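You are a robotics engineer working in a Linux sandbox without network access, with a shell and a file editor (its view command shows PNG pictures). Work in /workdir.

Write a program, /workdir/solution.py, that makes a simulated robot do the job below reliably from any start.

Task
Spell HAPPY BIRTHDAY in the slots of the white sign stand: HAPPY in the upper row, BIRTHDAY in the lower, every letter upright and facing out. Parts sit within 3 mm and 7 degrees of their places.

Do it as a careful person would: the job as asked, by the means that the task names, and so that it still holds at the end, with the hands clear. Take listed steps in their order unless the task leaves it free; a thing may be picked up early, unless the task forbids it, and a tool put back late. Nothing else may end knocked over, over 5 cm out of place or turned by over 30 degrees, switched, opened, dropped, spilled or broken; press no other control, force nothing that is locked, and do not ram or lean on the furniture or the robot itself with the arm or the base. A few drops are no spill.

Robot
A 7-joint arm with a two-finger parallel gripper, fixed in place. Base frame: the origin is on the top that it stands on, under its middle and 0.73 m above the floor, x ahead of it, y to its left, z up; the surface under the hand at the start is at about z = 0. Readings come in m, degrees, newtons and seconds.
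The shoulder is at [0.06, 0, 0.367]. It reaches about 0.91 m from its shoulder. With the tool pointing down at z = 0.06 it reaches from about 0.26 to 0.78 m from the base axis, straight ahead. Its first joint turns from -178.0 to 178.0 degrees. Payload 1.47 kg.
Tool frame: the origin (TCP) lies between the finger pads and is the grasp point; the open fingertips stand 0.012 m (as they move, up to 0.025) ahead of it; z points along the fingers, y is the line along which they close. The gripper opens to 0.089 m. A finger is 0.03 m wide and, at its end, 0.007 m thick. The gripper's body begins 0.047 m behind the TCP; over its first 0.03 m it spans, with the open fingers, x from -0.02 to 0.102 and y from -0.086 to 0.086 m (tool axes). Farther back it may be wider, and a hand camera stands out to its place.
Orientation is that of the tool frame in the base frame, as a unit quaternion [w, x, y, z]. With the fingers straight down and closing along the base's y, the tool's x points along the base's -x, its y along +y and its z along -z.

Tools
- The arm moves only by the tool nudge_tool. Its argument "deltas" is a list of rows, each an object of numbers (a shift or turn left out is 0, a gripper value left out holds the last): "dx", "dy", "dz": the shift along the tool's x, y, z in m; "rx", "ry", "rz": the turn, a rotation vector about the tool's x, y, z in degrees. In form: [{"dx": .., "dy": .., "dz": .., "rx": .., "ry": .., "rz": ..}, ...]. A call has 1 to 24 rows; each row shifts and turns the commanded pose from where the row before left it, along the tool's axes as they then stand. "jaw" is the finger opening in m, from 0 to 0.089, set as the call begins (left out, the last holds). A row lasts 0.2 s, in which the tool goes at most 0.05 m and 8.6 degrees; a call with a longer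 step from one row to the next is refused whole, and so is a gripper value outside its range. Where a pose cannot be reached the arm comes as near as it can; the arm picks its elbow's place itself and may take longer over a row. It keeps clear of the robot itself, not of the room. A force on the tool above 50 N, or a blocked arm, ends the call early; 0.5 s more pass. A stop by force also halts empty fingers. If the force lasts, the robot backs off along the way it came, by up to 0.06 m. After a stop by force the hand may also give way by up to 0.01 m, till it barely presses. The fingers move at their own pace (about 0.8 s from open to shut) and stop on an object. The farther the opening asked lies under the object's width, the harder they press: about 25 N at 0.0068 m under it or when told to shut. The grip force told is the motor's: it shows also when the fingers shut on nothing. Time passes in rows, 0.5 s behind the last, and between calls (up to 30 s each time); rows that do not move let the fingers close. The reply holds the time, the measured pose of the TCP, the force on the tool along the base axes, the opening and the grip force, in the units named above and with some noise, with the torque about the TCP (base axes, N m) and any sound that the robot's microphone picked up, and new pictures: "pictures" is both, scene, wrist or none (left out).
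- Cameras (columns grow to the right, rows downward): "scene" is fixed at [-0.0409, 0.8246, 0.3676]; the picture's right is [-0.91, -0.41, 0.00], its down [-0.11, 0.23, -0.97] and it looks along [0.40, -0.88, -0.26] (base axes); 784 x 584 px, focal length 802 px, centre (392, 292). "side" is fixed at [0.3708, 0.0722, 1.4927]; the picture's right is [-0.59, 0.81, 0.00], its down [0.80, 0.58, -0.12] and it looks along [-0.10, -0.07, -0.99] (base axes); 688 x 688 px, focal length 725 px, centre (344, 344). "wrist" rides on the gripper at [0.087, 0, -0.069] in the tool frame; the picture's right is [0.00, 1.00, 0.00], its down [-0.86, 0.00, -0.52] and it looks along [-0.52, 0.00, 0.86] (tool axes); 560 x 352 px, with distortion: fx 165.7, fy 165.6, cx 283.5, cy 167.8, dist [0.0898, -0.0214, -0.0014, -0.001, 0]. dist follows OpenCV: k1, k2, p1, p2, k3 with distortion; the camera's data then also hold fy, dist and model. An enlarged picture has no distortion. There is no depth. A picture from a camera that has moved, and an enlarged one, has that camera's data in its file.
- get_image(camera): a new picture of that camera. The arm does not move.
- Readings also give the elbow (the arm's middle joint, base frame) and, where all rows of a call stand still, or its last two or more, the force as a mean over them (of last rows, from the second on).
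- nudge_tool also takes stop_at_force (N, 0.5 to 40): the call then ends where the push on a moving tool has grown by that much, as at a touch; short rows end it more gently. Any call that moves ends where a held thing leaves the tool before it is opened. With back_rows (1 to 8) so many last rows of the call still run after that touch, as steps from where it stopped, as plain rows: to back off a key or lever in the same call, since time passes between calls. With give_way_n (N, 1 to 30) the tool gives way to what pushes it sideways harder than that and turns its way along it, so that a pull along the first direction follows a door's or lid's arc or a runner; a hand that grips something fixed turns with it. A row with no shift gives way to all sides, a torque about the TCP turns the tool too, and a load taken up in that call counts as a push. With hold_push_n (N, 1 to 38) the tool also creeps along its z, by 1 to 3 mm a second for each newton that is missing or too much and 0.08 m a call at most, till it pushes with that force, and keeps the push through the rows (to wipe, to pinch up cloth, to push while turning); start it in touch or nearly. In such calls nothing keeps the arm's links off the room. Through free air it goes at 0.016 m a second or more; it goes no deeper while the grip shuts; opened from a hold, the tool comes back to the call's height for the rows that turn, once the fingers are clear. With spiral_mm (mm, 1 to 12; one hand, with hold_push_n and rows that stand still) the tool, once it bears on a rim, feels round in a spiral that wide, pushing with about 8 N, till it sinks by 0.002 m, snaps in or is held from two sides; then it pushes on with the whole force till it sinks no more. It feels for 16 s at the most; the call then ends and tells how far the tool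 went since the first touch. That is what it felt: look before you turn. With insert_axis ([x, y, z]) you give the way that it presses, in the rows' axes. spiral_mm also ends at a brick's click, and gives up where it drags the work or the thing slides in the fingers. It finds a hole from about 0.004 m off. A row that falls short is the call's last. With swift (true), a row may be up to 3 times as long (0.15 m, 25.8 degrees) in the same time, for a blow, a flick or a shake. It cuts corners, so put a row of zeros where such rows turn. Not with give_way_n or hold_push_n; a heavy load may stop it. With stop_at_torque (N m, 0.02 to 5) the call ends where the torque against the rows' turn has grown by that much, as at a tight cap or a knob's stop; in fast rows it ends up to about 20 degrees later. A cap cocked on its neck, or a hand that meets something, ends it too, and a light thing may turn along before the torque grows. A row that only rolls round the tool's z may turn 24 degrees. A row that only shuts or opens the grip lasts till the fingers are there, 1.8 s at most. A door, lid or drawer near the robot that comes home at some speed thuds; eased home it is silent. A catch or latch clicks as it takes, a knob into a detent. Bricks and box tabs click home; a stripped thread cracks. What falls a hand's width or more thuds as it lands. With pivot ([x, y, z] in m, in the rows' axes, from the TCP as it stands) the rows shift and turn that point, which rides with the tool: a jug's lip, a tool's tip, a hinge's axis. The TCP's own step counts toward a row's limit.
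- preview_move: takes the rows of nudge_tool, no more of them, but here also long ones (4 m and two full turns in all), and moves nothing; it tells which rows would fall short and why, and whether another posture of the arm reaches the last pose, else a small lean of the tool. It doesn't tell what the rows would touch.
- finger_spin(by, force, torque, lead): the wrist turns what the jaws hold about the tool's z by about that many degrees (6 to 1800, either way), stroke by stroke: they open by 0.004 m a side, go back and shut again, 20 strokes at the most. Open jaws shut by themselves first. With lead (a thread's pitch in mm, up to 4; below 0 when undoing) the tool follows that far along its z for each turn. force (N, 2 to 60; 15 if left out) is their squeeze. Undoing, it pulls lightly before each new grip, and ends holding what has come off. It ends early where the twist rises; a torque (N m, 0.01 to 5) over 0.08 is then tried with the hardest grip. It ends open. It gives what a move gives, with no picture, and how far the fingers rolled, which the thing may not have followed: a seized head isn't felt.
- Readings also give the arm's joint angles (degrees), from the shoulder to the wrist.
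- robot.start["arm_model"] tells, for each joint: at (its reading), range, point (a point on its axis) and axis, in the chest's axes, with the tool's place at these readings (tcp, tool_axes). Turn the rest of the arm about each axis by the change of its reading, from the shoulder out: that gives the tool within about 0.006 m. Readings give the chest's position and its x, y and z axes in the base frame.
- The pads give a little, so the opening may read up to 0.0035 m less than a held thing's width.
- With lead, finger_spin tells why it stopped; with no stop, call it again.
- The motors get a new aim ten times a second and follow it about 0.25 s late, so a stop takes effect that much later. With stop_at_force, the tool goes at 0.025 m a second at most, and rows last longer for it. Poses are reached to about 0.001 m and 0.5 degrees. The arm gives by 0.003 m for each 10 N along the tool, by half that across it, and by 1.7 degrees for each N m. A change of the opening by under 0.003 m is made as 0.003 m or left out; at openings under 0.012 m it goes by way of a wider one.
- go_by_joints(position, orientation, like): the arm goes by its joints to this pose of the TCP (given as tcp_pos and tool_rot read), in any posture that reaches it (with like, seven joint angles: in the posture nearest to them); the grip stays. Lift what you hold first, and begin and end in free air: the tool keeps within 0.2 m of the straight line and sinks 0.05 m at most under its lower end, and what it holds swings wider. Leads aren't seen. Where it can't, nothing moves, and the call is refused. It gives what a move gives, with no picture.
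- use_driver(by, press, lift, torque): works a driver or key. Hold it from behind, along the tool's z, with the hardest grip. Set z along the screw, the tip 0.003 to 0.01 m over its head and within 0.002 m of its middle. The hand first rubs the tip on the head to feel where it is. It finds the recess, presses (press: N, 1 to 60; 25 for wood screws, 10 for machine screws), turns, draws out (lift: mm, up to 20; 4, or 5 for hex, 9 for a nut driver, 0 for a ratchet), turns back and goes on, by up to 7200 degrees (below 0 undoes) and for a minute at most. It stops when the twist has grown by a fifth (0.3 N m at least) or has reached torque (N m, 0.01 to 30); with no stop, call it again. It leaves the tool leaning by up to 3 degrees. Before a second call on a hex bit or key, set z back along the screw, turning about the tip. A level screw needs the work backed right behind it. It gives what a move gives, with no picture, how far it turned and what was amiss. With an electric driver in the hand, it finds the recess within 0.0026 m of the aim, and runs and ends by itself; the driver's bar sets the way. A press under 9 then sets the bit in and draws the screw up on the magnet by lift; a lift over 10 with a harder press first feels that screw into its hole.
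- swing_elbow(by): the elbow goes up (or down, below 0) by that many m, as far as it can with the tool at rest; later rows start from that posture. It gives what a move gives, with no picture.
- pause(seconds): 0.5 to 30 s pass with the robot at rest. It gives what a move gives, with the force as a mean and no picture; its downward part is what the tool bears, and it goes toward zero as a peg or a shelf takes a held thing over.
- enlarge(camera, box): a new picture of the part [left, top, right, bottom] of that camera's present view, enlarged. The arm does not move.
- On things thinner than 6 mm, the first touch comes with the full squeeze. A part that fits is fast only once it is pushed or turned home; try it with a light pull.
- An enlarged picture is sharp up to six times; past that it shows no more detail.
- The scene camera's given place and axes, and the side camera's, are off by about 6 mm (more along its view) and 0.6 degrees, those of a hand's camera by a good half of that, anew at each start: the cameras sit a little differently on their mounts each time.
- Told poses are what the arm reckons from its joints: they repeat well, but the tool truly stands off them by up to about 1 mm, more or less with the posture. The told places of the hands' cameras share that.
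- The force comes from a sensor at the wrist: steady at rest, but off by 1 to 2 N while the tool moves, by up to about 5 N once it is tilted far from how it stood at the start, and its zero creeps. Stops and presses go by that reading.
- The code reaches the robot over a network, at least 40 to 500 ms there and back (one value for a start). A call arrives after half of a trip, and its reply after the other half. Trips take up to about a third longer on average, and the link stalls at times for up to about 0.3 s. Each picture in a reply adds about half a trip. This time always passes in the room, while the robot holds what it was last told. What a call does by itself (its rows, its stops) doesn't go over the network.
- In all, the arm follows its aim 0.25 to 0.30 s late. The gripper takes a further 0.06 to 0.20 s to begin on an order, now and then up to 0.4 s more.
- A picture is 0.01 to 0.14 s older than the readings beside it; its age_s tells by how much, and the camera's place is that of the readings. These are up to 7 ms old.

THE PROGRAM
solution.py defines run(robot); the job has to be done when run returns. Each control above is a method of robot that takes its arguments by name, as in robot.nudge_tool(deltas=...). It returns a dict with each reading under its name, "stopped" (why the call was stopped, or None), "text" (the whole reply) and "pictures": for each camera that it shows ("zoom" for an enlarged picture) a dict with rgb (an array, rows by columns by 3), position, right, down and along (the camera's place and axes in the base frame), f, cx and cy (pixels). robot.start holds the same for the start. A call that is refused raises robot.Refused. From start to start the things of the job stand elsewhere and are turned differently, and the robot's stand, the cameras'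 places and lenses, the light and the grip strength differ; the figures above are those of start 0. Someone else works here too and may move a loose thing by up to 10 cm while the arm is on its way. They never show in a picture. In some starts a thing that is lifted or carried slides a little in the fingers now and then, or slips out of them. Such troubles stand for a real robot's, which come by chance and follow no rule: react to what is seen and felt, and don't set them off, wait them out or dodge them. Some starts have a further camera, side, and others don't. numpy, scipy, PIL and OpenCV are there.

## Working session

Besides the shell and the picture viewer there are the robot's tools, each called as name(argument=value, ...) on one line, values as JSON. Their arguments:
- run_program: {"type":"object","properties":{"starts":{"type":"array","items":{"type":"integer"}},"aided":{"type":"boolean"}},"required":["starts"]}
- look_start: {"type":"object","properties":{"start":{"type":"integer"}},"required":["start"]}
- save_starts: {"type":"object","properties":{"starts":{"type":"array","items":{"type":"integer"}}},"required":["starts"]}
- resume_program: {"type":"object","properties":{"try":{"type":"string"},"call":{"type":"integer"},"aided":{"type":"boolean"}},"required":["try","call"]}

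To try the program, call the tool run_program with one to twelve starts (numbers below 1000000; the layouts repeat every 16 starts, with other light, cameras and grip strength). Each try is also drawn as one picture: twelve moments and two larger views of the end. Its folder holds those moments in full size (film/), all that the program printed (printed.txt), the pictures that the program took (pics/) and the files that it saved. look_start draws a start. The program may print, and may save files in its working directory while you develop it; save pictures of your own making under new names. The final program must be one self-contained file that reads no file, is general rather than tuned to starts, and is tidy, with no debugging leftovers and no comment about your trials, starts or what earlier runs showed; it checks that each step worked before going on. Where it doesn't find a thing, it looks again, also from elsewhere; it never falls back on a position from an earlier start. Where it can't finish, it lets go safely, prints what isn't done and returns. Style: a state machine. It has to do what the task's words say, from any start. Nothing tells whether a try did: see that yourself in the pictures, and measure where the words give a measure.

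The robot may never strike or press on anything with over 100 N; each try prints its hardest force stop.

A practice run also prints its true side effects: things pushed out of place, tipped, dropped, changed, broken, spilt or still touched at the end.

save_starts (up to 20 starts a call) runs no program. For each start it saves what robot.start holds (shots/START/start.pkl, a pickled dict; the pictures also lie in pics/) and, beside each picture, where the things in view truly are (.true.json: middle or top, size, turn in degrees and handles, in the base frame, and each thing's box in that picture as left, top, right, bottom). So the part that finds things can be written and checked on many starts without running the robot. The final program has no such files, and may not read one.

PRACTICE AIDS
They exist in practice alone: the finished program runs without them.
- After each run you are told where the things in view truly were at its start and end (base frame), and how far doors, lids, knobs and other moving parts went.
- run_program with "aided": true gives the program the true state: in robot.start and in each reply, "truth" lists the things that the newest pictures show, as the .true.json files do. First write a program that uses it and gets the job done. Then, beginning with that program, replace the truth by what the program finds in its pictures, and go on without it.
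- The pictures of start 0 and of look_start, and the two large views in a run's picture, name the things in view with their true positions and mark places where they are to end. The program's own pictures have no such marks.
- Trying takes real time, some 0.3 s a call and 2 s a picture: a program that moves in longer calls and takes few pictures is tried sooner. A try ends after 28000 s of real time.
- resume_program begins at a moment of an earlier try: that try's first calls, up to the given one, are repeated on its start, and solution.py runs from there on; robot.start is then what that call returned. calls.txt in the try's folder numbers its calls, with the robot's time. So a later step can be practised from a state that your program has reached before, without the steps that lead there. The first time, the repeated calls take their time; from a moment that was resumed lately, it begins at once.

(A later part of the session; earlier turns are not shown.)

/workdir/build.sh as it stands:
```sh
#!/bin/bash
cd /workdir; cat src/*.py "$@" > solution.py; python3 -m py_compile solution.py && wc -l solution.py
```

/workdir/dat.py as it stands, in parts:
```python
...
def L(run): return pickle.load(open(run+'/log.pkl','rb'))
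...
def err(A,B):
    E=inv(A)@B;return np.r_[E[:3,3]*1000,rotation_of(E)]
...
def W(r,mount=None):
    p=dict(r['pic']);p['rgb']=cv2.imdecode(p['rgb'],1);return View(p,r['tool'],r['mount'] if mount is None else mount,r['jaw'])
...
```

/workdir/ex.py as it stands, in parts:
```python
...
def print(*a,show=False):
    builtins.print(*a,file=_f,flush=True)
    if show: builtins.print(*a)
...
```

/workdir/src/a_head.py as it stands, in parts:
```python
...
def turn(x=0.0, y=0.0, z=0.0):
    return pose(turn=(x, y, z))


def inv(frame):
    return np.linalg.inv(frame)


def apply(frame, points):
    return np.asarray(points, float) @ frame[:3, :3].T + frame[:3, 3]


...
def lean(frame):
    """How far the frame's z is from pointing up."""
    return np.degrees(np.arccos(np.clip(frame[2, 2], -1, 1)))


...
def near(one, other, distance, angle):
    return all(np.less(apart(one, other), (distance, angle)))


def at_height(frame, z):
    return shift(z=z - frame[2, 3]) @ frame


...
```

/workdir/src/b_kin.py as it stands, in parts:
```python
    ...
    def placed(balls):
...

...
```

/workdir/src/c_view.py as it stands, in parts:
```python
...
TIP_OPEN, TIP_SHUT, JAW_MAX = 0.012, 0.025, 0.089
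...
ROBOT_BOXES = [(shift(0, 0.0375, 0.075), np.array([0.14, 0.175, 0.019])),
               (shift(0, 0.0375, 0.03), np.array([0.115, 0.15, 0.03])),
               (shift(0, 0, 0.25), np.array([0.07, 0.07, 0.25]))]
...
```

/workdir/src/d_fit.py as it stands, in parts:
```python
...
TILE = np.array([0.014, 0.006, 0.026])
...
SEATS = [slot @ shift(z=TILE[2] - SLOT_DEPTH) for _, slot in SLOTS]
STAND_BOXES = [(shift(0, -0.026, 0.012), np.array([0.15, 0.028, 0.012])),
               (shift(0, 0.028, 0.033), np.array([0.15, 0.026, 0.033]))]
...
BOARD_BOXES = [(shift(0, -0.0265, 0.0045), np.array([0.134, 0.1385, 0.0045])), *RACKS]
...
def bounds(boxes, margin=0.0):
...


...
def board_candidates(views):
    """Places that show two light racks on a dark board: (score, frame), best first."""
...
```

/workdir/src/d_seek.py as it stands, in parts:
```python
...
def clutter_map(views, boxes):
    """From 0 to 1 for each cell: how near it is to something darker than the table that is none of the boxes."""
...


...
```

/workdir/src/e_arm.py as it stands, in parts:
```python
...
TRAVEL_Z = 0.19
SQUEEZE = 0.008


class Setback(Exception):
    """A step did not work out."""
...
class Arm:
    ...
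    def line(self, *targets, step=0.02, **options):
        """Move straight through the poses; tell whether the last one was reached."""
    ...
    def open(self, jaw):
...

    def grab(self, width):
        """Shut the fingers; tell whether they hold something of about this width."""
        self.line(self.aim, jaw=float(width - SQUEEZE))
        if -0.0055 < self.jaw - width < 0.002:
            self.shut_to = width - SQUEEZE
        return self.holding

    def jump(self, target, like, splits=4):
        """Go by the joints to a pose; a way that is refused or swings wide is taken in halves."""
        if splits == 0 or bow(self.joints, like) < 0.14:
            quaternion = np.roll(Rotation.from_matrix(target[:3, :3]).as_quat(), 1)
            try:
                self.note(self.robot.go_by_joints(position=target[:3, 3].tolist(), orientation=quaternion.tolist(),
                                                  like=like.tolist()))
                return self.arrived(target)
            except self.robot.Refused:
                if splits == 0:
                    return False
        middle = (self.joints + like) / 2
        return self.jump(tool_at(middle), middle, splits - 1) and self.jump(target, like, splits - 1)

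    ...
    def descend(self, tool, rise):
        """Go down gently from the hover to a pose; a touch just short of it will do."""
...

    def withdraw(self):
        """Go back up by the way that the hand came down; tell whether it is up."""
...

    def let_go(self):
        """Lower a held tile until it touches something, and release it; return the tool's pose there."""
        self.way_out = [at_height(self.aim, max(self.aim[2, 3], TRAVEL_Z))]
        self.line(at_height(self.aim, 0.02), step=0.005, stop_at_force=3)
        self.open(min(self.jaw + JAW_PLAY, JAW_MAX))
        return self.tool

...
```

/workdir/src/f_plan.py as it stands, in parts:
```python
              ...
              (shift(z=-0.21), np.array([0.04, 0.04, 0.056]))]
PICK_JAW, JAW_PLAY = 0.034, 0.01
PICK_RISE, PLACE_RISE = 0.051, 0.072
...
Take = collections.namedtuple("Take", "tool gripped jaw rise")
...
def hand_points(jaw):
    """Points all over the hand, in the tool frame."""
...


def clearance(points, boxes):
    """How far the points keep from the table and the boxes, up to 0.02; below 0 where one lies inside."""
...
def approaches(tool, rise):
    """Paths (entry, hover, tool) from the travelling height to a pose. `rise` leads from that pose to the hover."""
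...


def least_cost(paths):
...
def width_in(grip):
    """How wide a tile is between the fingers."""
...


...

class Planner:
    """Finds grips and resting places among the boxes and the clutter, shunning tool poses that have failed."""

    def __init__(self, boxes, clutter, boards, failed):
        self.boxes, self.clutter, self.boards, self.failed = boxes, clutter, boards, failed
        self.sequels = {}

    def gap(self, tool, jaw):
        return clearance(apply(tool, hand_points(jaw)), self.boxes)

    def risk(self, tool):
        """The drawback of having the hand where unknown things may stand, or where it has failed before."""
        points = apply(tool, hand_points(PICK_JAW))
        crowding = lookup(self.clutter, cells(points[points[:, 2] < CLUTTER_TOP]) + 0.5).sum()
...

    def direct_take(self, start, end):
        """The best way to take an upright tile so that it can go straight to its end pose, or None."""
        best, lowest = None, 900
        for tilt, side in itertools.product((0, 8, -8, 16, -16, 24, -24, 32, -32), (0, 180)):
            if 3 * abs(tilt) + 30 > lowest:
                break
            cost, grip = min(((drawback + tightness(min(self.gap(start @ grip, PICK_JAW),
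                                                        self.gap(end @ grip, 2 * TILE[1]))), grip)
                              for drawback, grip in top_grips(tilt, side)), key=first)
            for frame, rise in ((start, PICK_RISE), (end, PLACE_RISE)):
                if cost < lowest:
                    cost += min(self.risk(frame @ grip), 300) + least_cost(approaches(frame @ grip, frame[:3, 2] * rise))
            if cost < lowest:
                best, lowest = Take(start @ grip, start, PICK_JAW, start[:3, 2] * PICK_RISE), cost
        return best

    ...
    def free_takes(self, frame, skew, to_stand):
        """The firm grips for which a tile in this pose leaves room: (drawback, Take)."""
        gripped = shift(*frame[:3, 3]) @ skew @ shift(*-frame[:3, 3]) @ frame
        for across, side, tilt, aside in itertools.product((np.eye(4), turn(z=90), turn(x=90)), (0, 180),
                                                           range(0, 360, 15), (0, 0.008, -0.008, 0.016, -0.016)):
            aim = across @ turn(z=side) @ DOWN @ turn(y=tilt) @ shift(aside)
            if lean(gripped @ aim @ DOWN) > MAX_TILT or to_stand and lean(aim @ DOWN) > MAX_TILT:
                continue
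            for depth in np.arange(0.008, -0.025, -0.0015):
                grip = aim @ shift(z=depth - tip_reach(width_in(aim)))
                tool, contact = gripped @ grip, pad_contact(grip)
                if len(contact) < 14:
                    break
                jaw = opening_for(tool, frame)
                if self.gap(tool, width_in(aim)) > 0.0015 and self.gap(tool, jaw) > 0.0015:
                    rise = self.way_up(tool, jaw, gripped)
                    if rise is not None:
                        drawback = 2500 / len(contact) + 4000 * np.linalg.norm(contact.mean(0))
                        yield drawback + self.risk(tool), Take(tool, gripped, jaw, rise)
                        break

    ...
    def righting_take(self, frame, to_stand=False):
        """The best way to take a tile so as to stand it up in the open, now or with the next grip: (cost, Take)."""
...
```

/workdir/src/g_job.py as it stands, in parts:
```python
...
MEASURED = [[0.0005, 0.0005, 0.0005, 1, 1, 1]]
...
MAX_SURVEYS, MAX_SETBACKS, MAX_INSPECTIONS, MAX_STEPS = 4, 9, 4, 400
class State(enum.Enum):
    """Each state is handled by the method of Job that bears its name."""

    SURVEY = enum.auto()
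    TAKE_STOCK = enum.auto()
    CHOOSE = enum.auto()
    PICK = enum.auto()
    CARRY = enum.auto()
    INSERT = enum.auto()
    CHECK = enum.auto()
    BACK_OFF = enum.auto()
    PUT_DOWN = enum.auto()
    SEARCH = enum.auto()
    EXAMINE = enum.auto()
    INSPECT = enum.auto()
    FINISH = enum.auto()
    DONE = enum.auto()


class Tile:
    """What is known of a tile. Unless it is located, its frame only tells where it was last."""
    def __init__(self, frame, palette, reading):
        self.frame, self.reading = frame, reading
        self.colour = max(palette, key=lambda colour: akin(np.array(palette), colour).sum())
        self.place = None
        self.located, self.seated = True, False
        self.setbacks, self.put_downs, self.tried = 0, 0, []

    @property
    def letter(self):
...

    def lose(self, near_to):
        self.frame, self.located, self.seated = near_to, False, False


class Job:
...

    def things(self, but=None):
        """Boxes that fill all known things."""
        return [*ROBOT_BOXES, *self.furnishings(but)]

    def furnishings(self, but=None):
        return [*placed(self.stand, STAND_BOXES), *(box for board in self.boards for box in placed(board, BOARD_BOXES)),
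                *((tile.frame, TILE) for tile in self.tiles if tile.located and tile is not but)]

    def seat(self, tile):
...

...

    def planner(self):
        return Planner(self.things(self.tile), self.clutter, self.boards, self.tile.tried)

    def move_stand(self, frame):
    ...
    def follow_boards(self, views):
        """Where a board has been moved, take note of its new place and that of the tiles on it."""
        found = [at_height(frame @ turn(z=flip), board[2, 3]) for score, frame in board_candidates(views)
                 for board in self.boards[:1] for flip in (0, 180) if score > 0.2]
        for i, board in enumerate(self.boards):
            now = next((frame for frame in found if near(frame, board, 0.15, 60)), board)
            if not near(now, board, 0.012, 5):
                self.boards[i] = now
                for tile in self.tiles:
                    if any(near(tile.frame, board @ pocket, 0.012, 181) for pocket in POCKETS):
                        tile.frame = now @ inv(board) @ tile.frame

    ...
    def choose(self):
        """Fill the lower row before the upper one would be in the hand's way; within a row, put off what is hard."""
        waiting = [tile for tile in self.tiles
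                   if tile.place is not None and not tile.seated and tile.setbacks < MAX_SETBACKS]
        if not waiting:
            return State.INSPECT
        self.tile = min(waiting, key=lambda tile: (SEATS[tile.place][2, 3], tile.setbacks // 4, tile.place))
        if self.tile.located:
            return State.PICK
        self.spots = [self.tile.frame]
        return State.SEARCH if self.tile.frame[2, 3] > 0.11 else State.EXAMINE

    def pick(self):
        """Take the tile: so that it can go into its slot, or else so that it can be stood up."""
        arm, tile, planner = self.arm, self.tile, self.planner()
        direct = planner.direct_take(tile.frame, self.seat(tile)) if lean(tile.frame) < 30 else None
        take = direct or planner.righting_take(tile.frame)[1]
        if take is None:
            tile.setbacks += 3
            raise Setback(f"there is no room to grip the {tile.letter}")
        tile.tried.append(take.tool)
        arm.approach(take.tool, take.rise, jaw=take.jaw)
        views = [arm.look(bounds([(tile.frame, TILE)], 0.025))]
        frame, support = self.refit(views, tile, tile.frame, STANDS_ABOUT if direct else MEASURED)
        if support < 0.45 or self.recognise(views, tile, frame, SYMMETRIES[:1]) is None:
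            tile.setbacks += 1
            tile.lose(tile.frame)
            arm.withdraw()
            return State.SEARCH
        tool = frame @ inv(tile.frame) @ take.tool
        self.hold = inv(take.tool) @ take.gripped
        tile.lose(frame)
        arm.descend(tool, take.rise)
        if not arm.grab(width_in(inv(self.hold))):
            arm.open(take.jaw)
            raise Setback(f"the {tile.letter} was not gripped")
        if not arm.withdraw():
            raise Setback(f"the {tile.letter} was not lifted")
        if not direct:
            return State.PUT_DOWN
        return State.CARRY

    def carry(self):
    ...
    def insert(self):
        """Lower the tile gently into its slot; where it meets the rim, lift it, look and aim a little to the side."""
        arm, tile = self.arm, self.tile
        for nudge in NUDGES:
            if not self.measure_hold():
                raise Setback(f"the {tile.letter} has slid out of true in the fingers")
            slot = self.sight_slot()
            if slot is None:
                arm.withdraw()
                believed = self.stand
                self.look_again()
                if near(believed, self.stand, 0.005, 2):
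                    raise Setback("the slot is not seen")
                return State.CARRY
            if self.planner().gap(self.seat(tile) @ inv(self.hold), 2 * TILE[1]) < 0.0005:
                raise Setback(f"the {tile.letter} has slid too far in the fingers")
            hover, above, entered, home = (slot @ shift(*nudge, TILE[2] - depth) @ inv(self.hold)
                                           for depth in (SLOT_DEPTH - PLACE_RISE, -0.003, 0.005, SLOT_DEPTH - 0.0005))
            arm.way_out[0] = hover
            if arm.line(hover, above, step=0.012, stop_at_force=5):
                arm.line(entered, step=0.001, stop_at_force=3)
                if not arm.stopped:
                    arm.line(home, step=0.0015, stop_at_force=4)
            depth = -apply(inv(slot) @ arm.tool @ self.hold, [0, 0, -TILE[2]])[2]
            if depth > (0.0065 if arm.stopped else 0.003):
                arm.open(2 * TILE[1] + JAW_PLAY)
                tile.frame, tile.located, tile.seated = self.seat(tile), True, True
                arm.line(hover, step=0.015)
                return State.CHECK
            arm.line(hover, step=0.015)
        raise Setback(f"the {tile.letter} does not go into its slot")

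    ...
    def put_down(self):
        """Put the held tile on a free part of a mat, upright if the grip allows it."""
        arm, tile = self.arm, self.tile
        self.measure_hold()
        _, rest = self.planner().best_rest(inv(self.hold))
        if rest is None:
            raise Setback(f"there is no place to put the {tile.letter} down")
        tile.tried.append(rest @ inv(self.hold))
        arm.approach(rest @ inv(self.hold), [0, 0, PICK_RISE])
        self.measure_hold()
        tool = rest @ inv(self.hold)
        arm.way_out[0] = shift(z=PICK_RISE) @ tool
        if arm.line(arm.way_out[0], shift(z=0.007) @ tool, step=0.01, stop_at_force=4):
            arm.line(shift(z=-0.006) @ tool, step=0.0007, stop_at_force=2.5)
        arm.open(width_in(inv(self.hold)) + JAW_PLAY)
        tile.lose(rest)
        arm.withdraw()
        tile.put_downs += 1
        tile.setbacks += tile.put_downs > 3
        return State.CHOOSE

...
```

View /workdir/v/a.png

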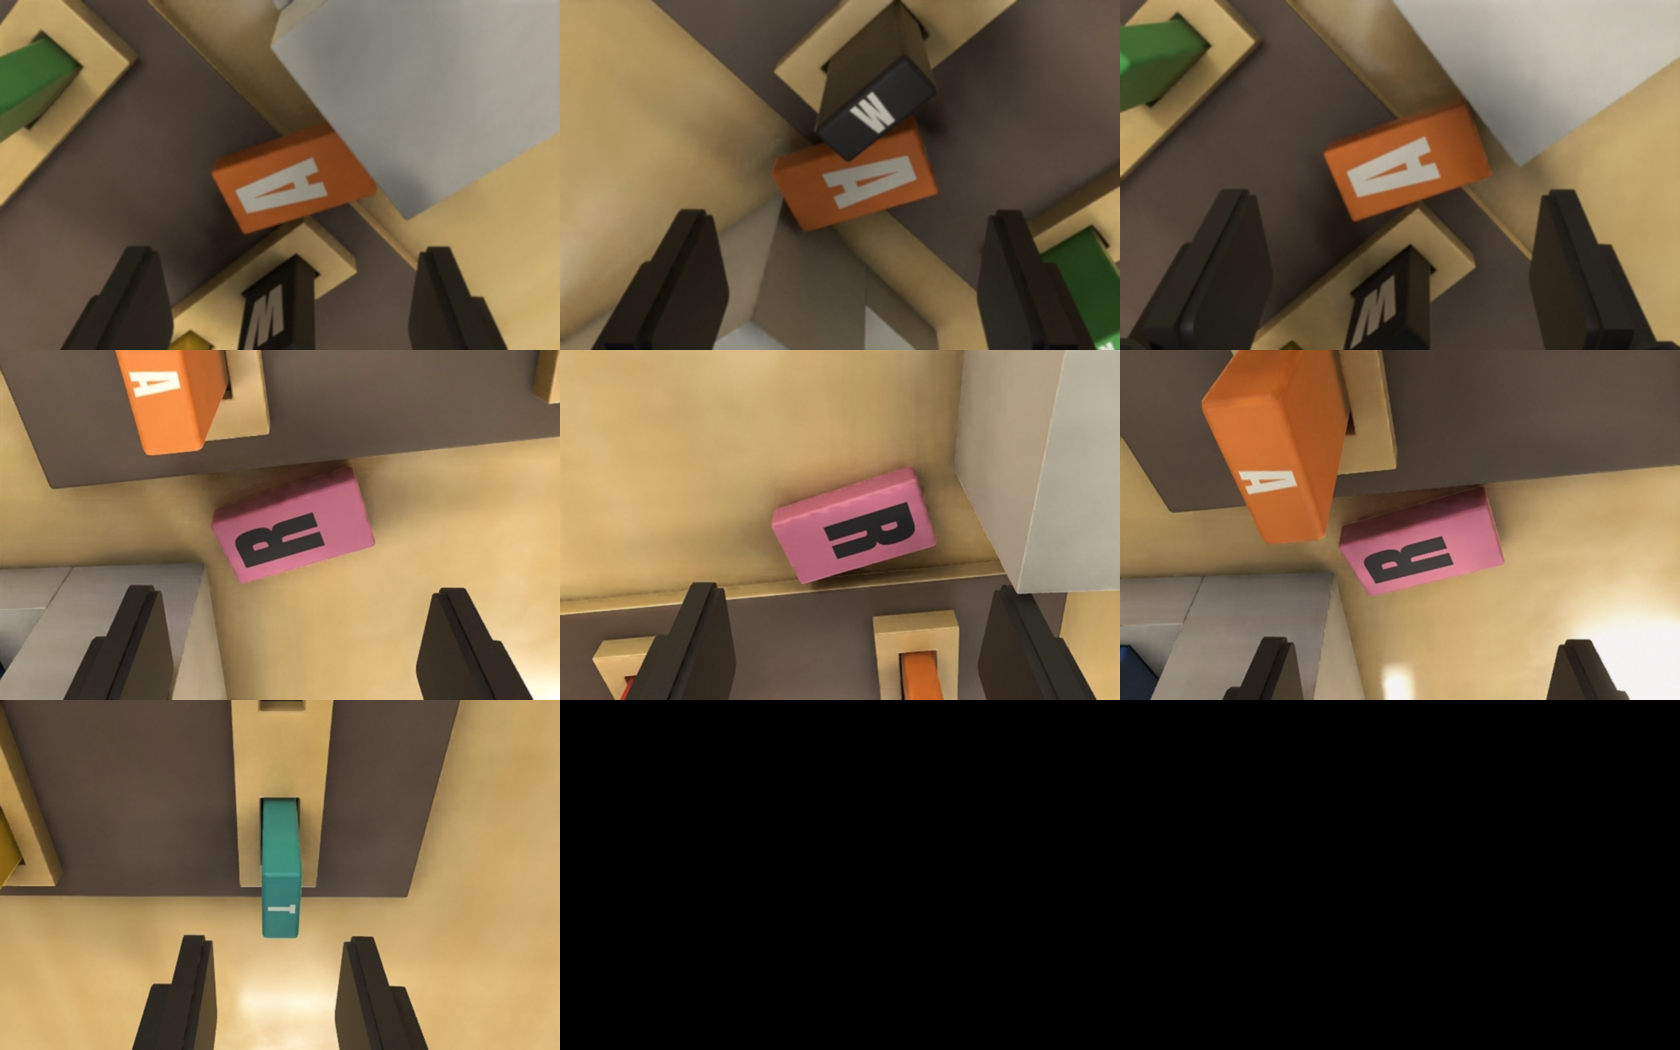

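```bash
cd /workdir && python3 - <<'E'
def sub(path,*pairs):
    s=open(path).read()
    for a,b in pairs:
        assert s.count(a)==1,(path,a,s.count(a));s=s.replace(a,b)
    open(path,'w').write(s)
sub('src/e_arm.py',('''    def grab(self, width):
        """Shut the fingers; tell whether they hold something of about this width."""
        self.line(self.aim, jaw=float(width - SQUEEZE))
        if -0.0055 < self.jaw - width < 0.002:
''','''    def grab(self, width, widest):
        """Shut the fingers; tell whether they hold something with a width in about this range."""
        self.line(self.aim, jaw=float(width - SQUEEZE))
        if width - 0.0055 < self.jaw < widest + 0.002:
'''),
('''    def jump(self, target''','''    def release(self):
        self.open(min(self.jaw + JAW_PLAY, JAW_MAX))

    def jump(self, target'''),
('''        self.open(min(self.jaw + JAW_PLAY, JAW_MAX))
        return self.tool''','''        self.release()
        return self.tool'''),
('SQUEEZE = 0.008\n','SQUEEZE, JAW_PLAY = 0.008, 0.01\n'))
sub('src/f_plan.py',('PICK_JAW, JAW_PLAY = 0.034, 0.01','PICK_JAW = 0.034'),
('''    """Finds grips and resting places among the boxes and the clutter, shunning tool poses that have failed."""

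    def __init__(self, boxes, clutter, boards, failed):
        self.boxes, self.clutter, self.boards, self.failed = boxes, clutter, boards, failed
''','''    """Finds grips and resting places among the boxes and the clutter.

    It shuns the tool poses that have failed, and the grips for which any of the movable tiles would have to go.
    """

    def __init__(self, boxes, clutter, boards, failed, movable=()):
        self.boxes, self.clutter, self.boards = boxes, clutter, boards
        self.failed, self.movable = failed, movable
'''),
('''                if cost < lowest:
                    cost += min(self.risk(frame @ grip), 300) + least_cost(approaches(frame @ grip, frame[:3, 2] * rise))
''','''                if cost < lowest:
                    tool = frame @ grip
                    cost += min(self.risk(tool), 300) + least_cost(approaches(tool, frame[:3, 2] * rise))
'''),
('''                        drawback = 2500 / len(contact) + 4000 * np.linalg.norm(contact.mean(0))
                        yield drawback + self.risk(tool), Take(tool, gripped, jaw, rise)
''','''                        take = Take(tool, gripped, jaw, rise)
                        drawback = 2500 / len(contact) + 4000 * np.linalg.norm(contact.mean(0)) + self.risk(tool)
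                        yield drawback + 250 * sum(hinders(other, take) for other in self.movable), take
'''),
('''class Planner:''','''def hinders(frame, take):
    """Whether a tile at this pose is in the way of a take."""
    hand = apply(take.tool, np.r_[hand_points(take.jaw), hand_points(width_in(inv(take.gripped) @ take.tool))])
    points = np.r_[hand, bounds([(take.gripped, TILE)], -0.004)]
    return any(clearance(points + take.rise * share, [(frame, TILE)]) < 0.0015 for share in (0, 0.3, 0.6))


class Planner:'''))
sub('src/g_job.py',('''    PICK = enum.auto()
''','''    MAKE_ROOM = enum.auto()
    PICK = enum.auto()
'''),
('''        self.setbacks, self.put_downs, self.tried = 0, 0, []
''','''        self.setbacks, self.put_downs, self.tried = 0, 0, []
        self.set_aside = []
'''),
('''    def things(self, but=None):
        """Boxes that fill all known things."""
        return [*ROBOT_BOXES, *self.furnishings(but)]

    def furnishings(self, but=None):
        return [*placed(self.stand, STAND_BOXES), *(box for board in self.boards for box in placed(board, BOARD_BOXES)),
                *((tile.frame, TILE) for tile in self.tiles if tile.located and tile is not but)]
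''','''    def things(self, *but):
        """Boxes that fill all known things but the given tiles."""
        return [*ROBOT_BOXES, *self.furnishings(*but)]

    def furnishings(self, *but):
        return [*placed(self.stand, STAND_BOXES), *(box for board in self.boards for box in placed(board, BOARD_BOXES)),
                *((tile.frame, TILE) for tile in self.tiles if tile.located and tile not in but)]
'''),
('''    def planner(self):
        return Planner(self.things(self.tile), self.clutter, self.boards, self.tile.tried)
''','''    def planner(self, tile, movable=()):
        return Planner(self.things(tile, *movable), self.clutter, self.boards, tile.tried,
                       [other.frame for other in movable])

    def must_wait(self, tile):
        """Whether the tile is to be kept out of the way of another that has yet to be gripped."""
        return any(tile in other.set_aside for other in self.tiles if other.setbacks < MAX_SETBACKS)
'''),
('''        waiting = [tile for tile in self.tiles
                   if tile.place is not None and not tile.seated and tile.setbacks < MAX_SETBACKS]
        if not waiting:
            return State.INSPECT
        self.tile = min(waiting, key=lambda tile: (SEATS[tile.place][2, 3], tile.setbacks // 4, tile.place))
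''','''        waiting = [tile for tile in self.tiles if tile.place is not None and not tile.seated
                   and tile.setbacks < MAX_SETBACKS and not (tile.located and self.must_wait(tile))]
        if not waiting:
            return State.INSPECT
        self.tile = min(waiting, key=lambda tile: (tile.located, not tile.set_aside, SEATS[tile.place][2, 3],
                                                   tile.setbacks // 4, tile.place))
'''),
('''    def pick(self):''','''    def make_room(self):
        """Choose a letter to set aside so that the fingers can get at a tile that is hemmed in."""
        stuck = self.tile
        movable = [tile for tile in self.tiles
                   if tile.located and tile.place is not None and tile is not stuck and tile not in stuck.set_aside
                   and near(tile.frame, stuck.frame, 0.12, 181)
                   and self.planner(tile).righting_take(tile.frame, to_stand=True)[1] is not None]
        _, take = self.planner(stuck, movable).righting_take(stuck.frame)
        for tile in movable:
            if take is not None and hinders(tile.frame, take):
                stuck.set_aside.append(tile)
                self.tile = tile
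                return State.PICK
        stuck.setbacks += 3
        raise Setback(f"there is no room to grip the {stuck.letter}")

    def pick(self):'''),
('''        arm, tile, planner = self.arm, self.tile, self.planner()
        direct = planner.direct_take(tile.frame, self.seat(tile)) if lean(tile.frame) < 30 else None
        take = direct or planner.righting_take(tile.frame)[1]
        if take is None:
            tile.setbacks += 3
            raise Setback(f"there is no room to grip the {tile.letter}")
''','''        arm, tile = self.arm, self.tile
        planner, upright = self.planner(tile), lean(tile.frame) < 30
        direct = planner.direct_take(tile.frame, self.seat(tile)) if upright and not self.must_wait(tile) else None
        take = direct or planner.righting_take(tile.frame)[1]
        if take is None:
            return State.MAKE_ROOM
'''),
('STANDS_ABOUT if direct else MEASURED','STANDS_ABOUT if upright else MEASURED'),
('''        self.hold = inv(take.tool) @ take.gripped
        tile.lose(frame)
        arm.descend(tool, take.rise)
        if not arm.grab(width_in(inv(self.hold))):
            arm.open(take.jaw)
            raise Setback(f"the {tile.letter} was not gripped")
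        if not arm.withdraw():
            raise Setback(f"the {tile.letter} was not lifted")
        if not direct:
            return State.PUT_DOWN
        return State.CARRY
''','''        width = width_in(inv(take.gripped) @ take.tool)
        tile.lose(frame)
        arm.descend(tool, take.rise)
        if not arm.grab(width, width if direct else take.jaw - JAW_PLAY):
            arm.open(take.jaw)
            raise Setback(f"the {tile.letter} was not gripped")
        by_corners = arm.jaw > width + 0.002
        self.hold = inv(tool) @ frame if by_corners else inv(take.tool) @ take.gripped
        if not arm.withdraw():
            raise Setback(f"the {tile.letter} was not lifted")
        tile.set_aside = []
        return State.CARRY if direct else State.PUT_DOWN
'''),
('self.planner().gap','self.planner(tile).gap'),('self.planner().best_rest','self.planner(tile).best_rest'),
('arm.open(width_in(inv(self.hold)) + JAW_PLAY)','arm.release()'),('arm.open(2 * TILE[1] + JAW_PLAY)','arm.release()'),
('''        found = [at_height(frame @ turn(z=flip), board[2, 3]) for score, frame in board_candidates(views)
                 for board in self.boards[:1] for flip in (0, 180) if score > 0.2]
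        for i, board in enumerate(self.boards):
            now = next((frame for frame in found if near(frame, board, 0.15, 60)), board)
''','''        found = [frame @ turn(z=flip) for score, frame in board_candidates(views) if score > 0.2 for flip in (0, 180)]
        for i, board in enumerate(self.boards):
            now = at_height(next((frame for frame in found if near(frame, board, 0.15, 60)), board), board[2, 3])
'''))
E
cat > /tmp/t30.py <<'E'
from dat import *
log=L('runs/021_start3')
class A: pass
def job_at(r,ov):
    j=Job.__new__(Job);j.stand=r['stand'];j.boards=r['boards'];j.tiles=[]
    for t in r['tiles']:
        x=Tile(t['last'],t['palette'],None);x.place=t['place'];x.located=t['frame'] is not None;x.seated=t['seated'];j.tiles.append(x)
    j.clutter=clutter_map([W(x,r['mount']) for x in ov],j.things());return j
for n,place in ((286,4),(376,7),(376,4),(770,4),(770,7)):
    r=[r for r in log if r['n']>=n][0];j=job_at(r,log[:9]);stuck=[t for t in j.tiles if t.place==place][0];print(n,place,err(j.stand,stuck.frame),[t.place for t in j.tiles if t.seated])
    for k in range(5):
        t0=time.time();j.tile=stuck;c,take=j.planner(stuck).righting_take(stuck.frame)
        if take: print('  take',round(c),take.jaw,err(j.stand,take.tool),round(time.time()-t0));break
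        try: j.make_room()
        except Setback as e: print('  ',e,round(time.time()-t0));break
        print('  aside',j.tile.place,round(time.time()-t0));j.tile.located=False
E
python3 - < /tmp/t30.py
```

```text
286 4 [-102.11  -14.56   37.67    2.14  -89.34    2.37] [np.int64(2), np.int64(1), np.int64(3), np.int64(0)]
  aside 2 43
  aside 1 35
  aside 0 28
  take 551 0.062 [-101.56  -22.51   51.29  130.03 -123.66   -0.54] 3
376 7 [ 22.81 -19.03  39.99 -38.02  62.62 -15.03] [np.int64(2), np.int64(1), np.int64(3), np.int64(6), np.int64(0), np.int64(5)]
  aside 3 48
  take 633 0.039 [  17.97  -37.32   61.52 -144.17  -42.89   18.2 ] 29
376 4 [-102.51  -14.27   37.67    2.1   -89.34    2.34] [np.int64(2), np.int64(1), np.int64(3), np.int64(6), np.int64(0), np.int64(5)]
  aside 2 41
  aside 1 35
  aside 0 28
  take 551 0.062 [-101.96  -22.22   51.29  129.98 -123.71   -0.54] 3
770 4 [-102.4   -14.3    37.67    2.06  -89.34    2.3 ] [np.int64(2), np.int64(10), np.int64(8), np.int64(1), np.int64(3), np.int64(6), np.int64(0), np.int64(5), np.int64(11), np.int64(9), np.int64(12)]
  aside 2 58
  aside 1 52
  aside 0 46
  take 551 0.062 [-101.86  -22.25   51.29  129.92 -123.77   -0.54] 3
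770 7 [ 22.91 -19.18  39.99 -37.99  62.64 -15.08] [np.int64(2), np.int64(10), np.int64(8), np.int64(1), np.int64(3), np.int64(6), np.int64(0), np.int64(5), np.int64(11), np.int64(9), np.int64(12)]
  aside 3 80
  take 633 0.039 [  18.05  -37.46   61.52 -144.19  -42.82   18.18] 39
```

```bash
cd /workdir && cat > sub.py <<'E'
def sub(path,*pairs):
    s=open(path).read()
    for a,b in pairs:
        assert s.count(a)==1,(path,a,s.count(a));s=s.replace(a,b)
    open(path,'w').write(s)
E
python3 - <<'E'
from sub import sub
sub('src/g_job.py',('''        self.tile = min(waiting, key=lambda tile: (tile.located, not tile.set_aside, SEATS[tile.place][2, 3],
                                                   tile.setbacks // 4, tile.place))
''','''        self.tile = min(waiting, key=Tile.rank)
'''),
('''        """Fill the lower row before the upper one would be in the hand's way; within a row, put off what is hard."""
''','''        """Choose the tile to deal with next."""
'''),
('''    def lose(self, near_to):''','''    def rank(self):
        """First come lost and hemmed-in tiles, then the lower row, which the upper would block. Hard ones wait."""
        put_off = self.setbacks // 4
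        return self.located or put_off > 0, not self.set_aside, SEATS[self.place][2, 3], put_off, self.place

    def lose(self, near_to):'''),
('''tile is not stuck and tile not in stuck.set_aside
''','''tile is not stuck and tile.setbacks < MAX_SETBACKS
'''))
E
./build.sh dev/log.py
```

```text
1782 solution.py
```

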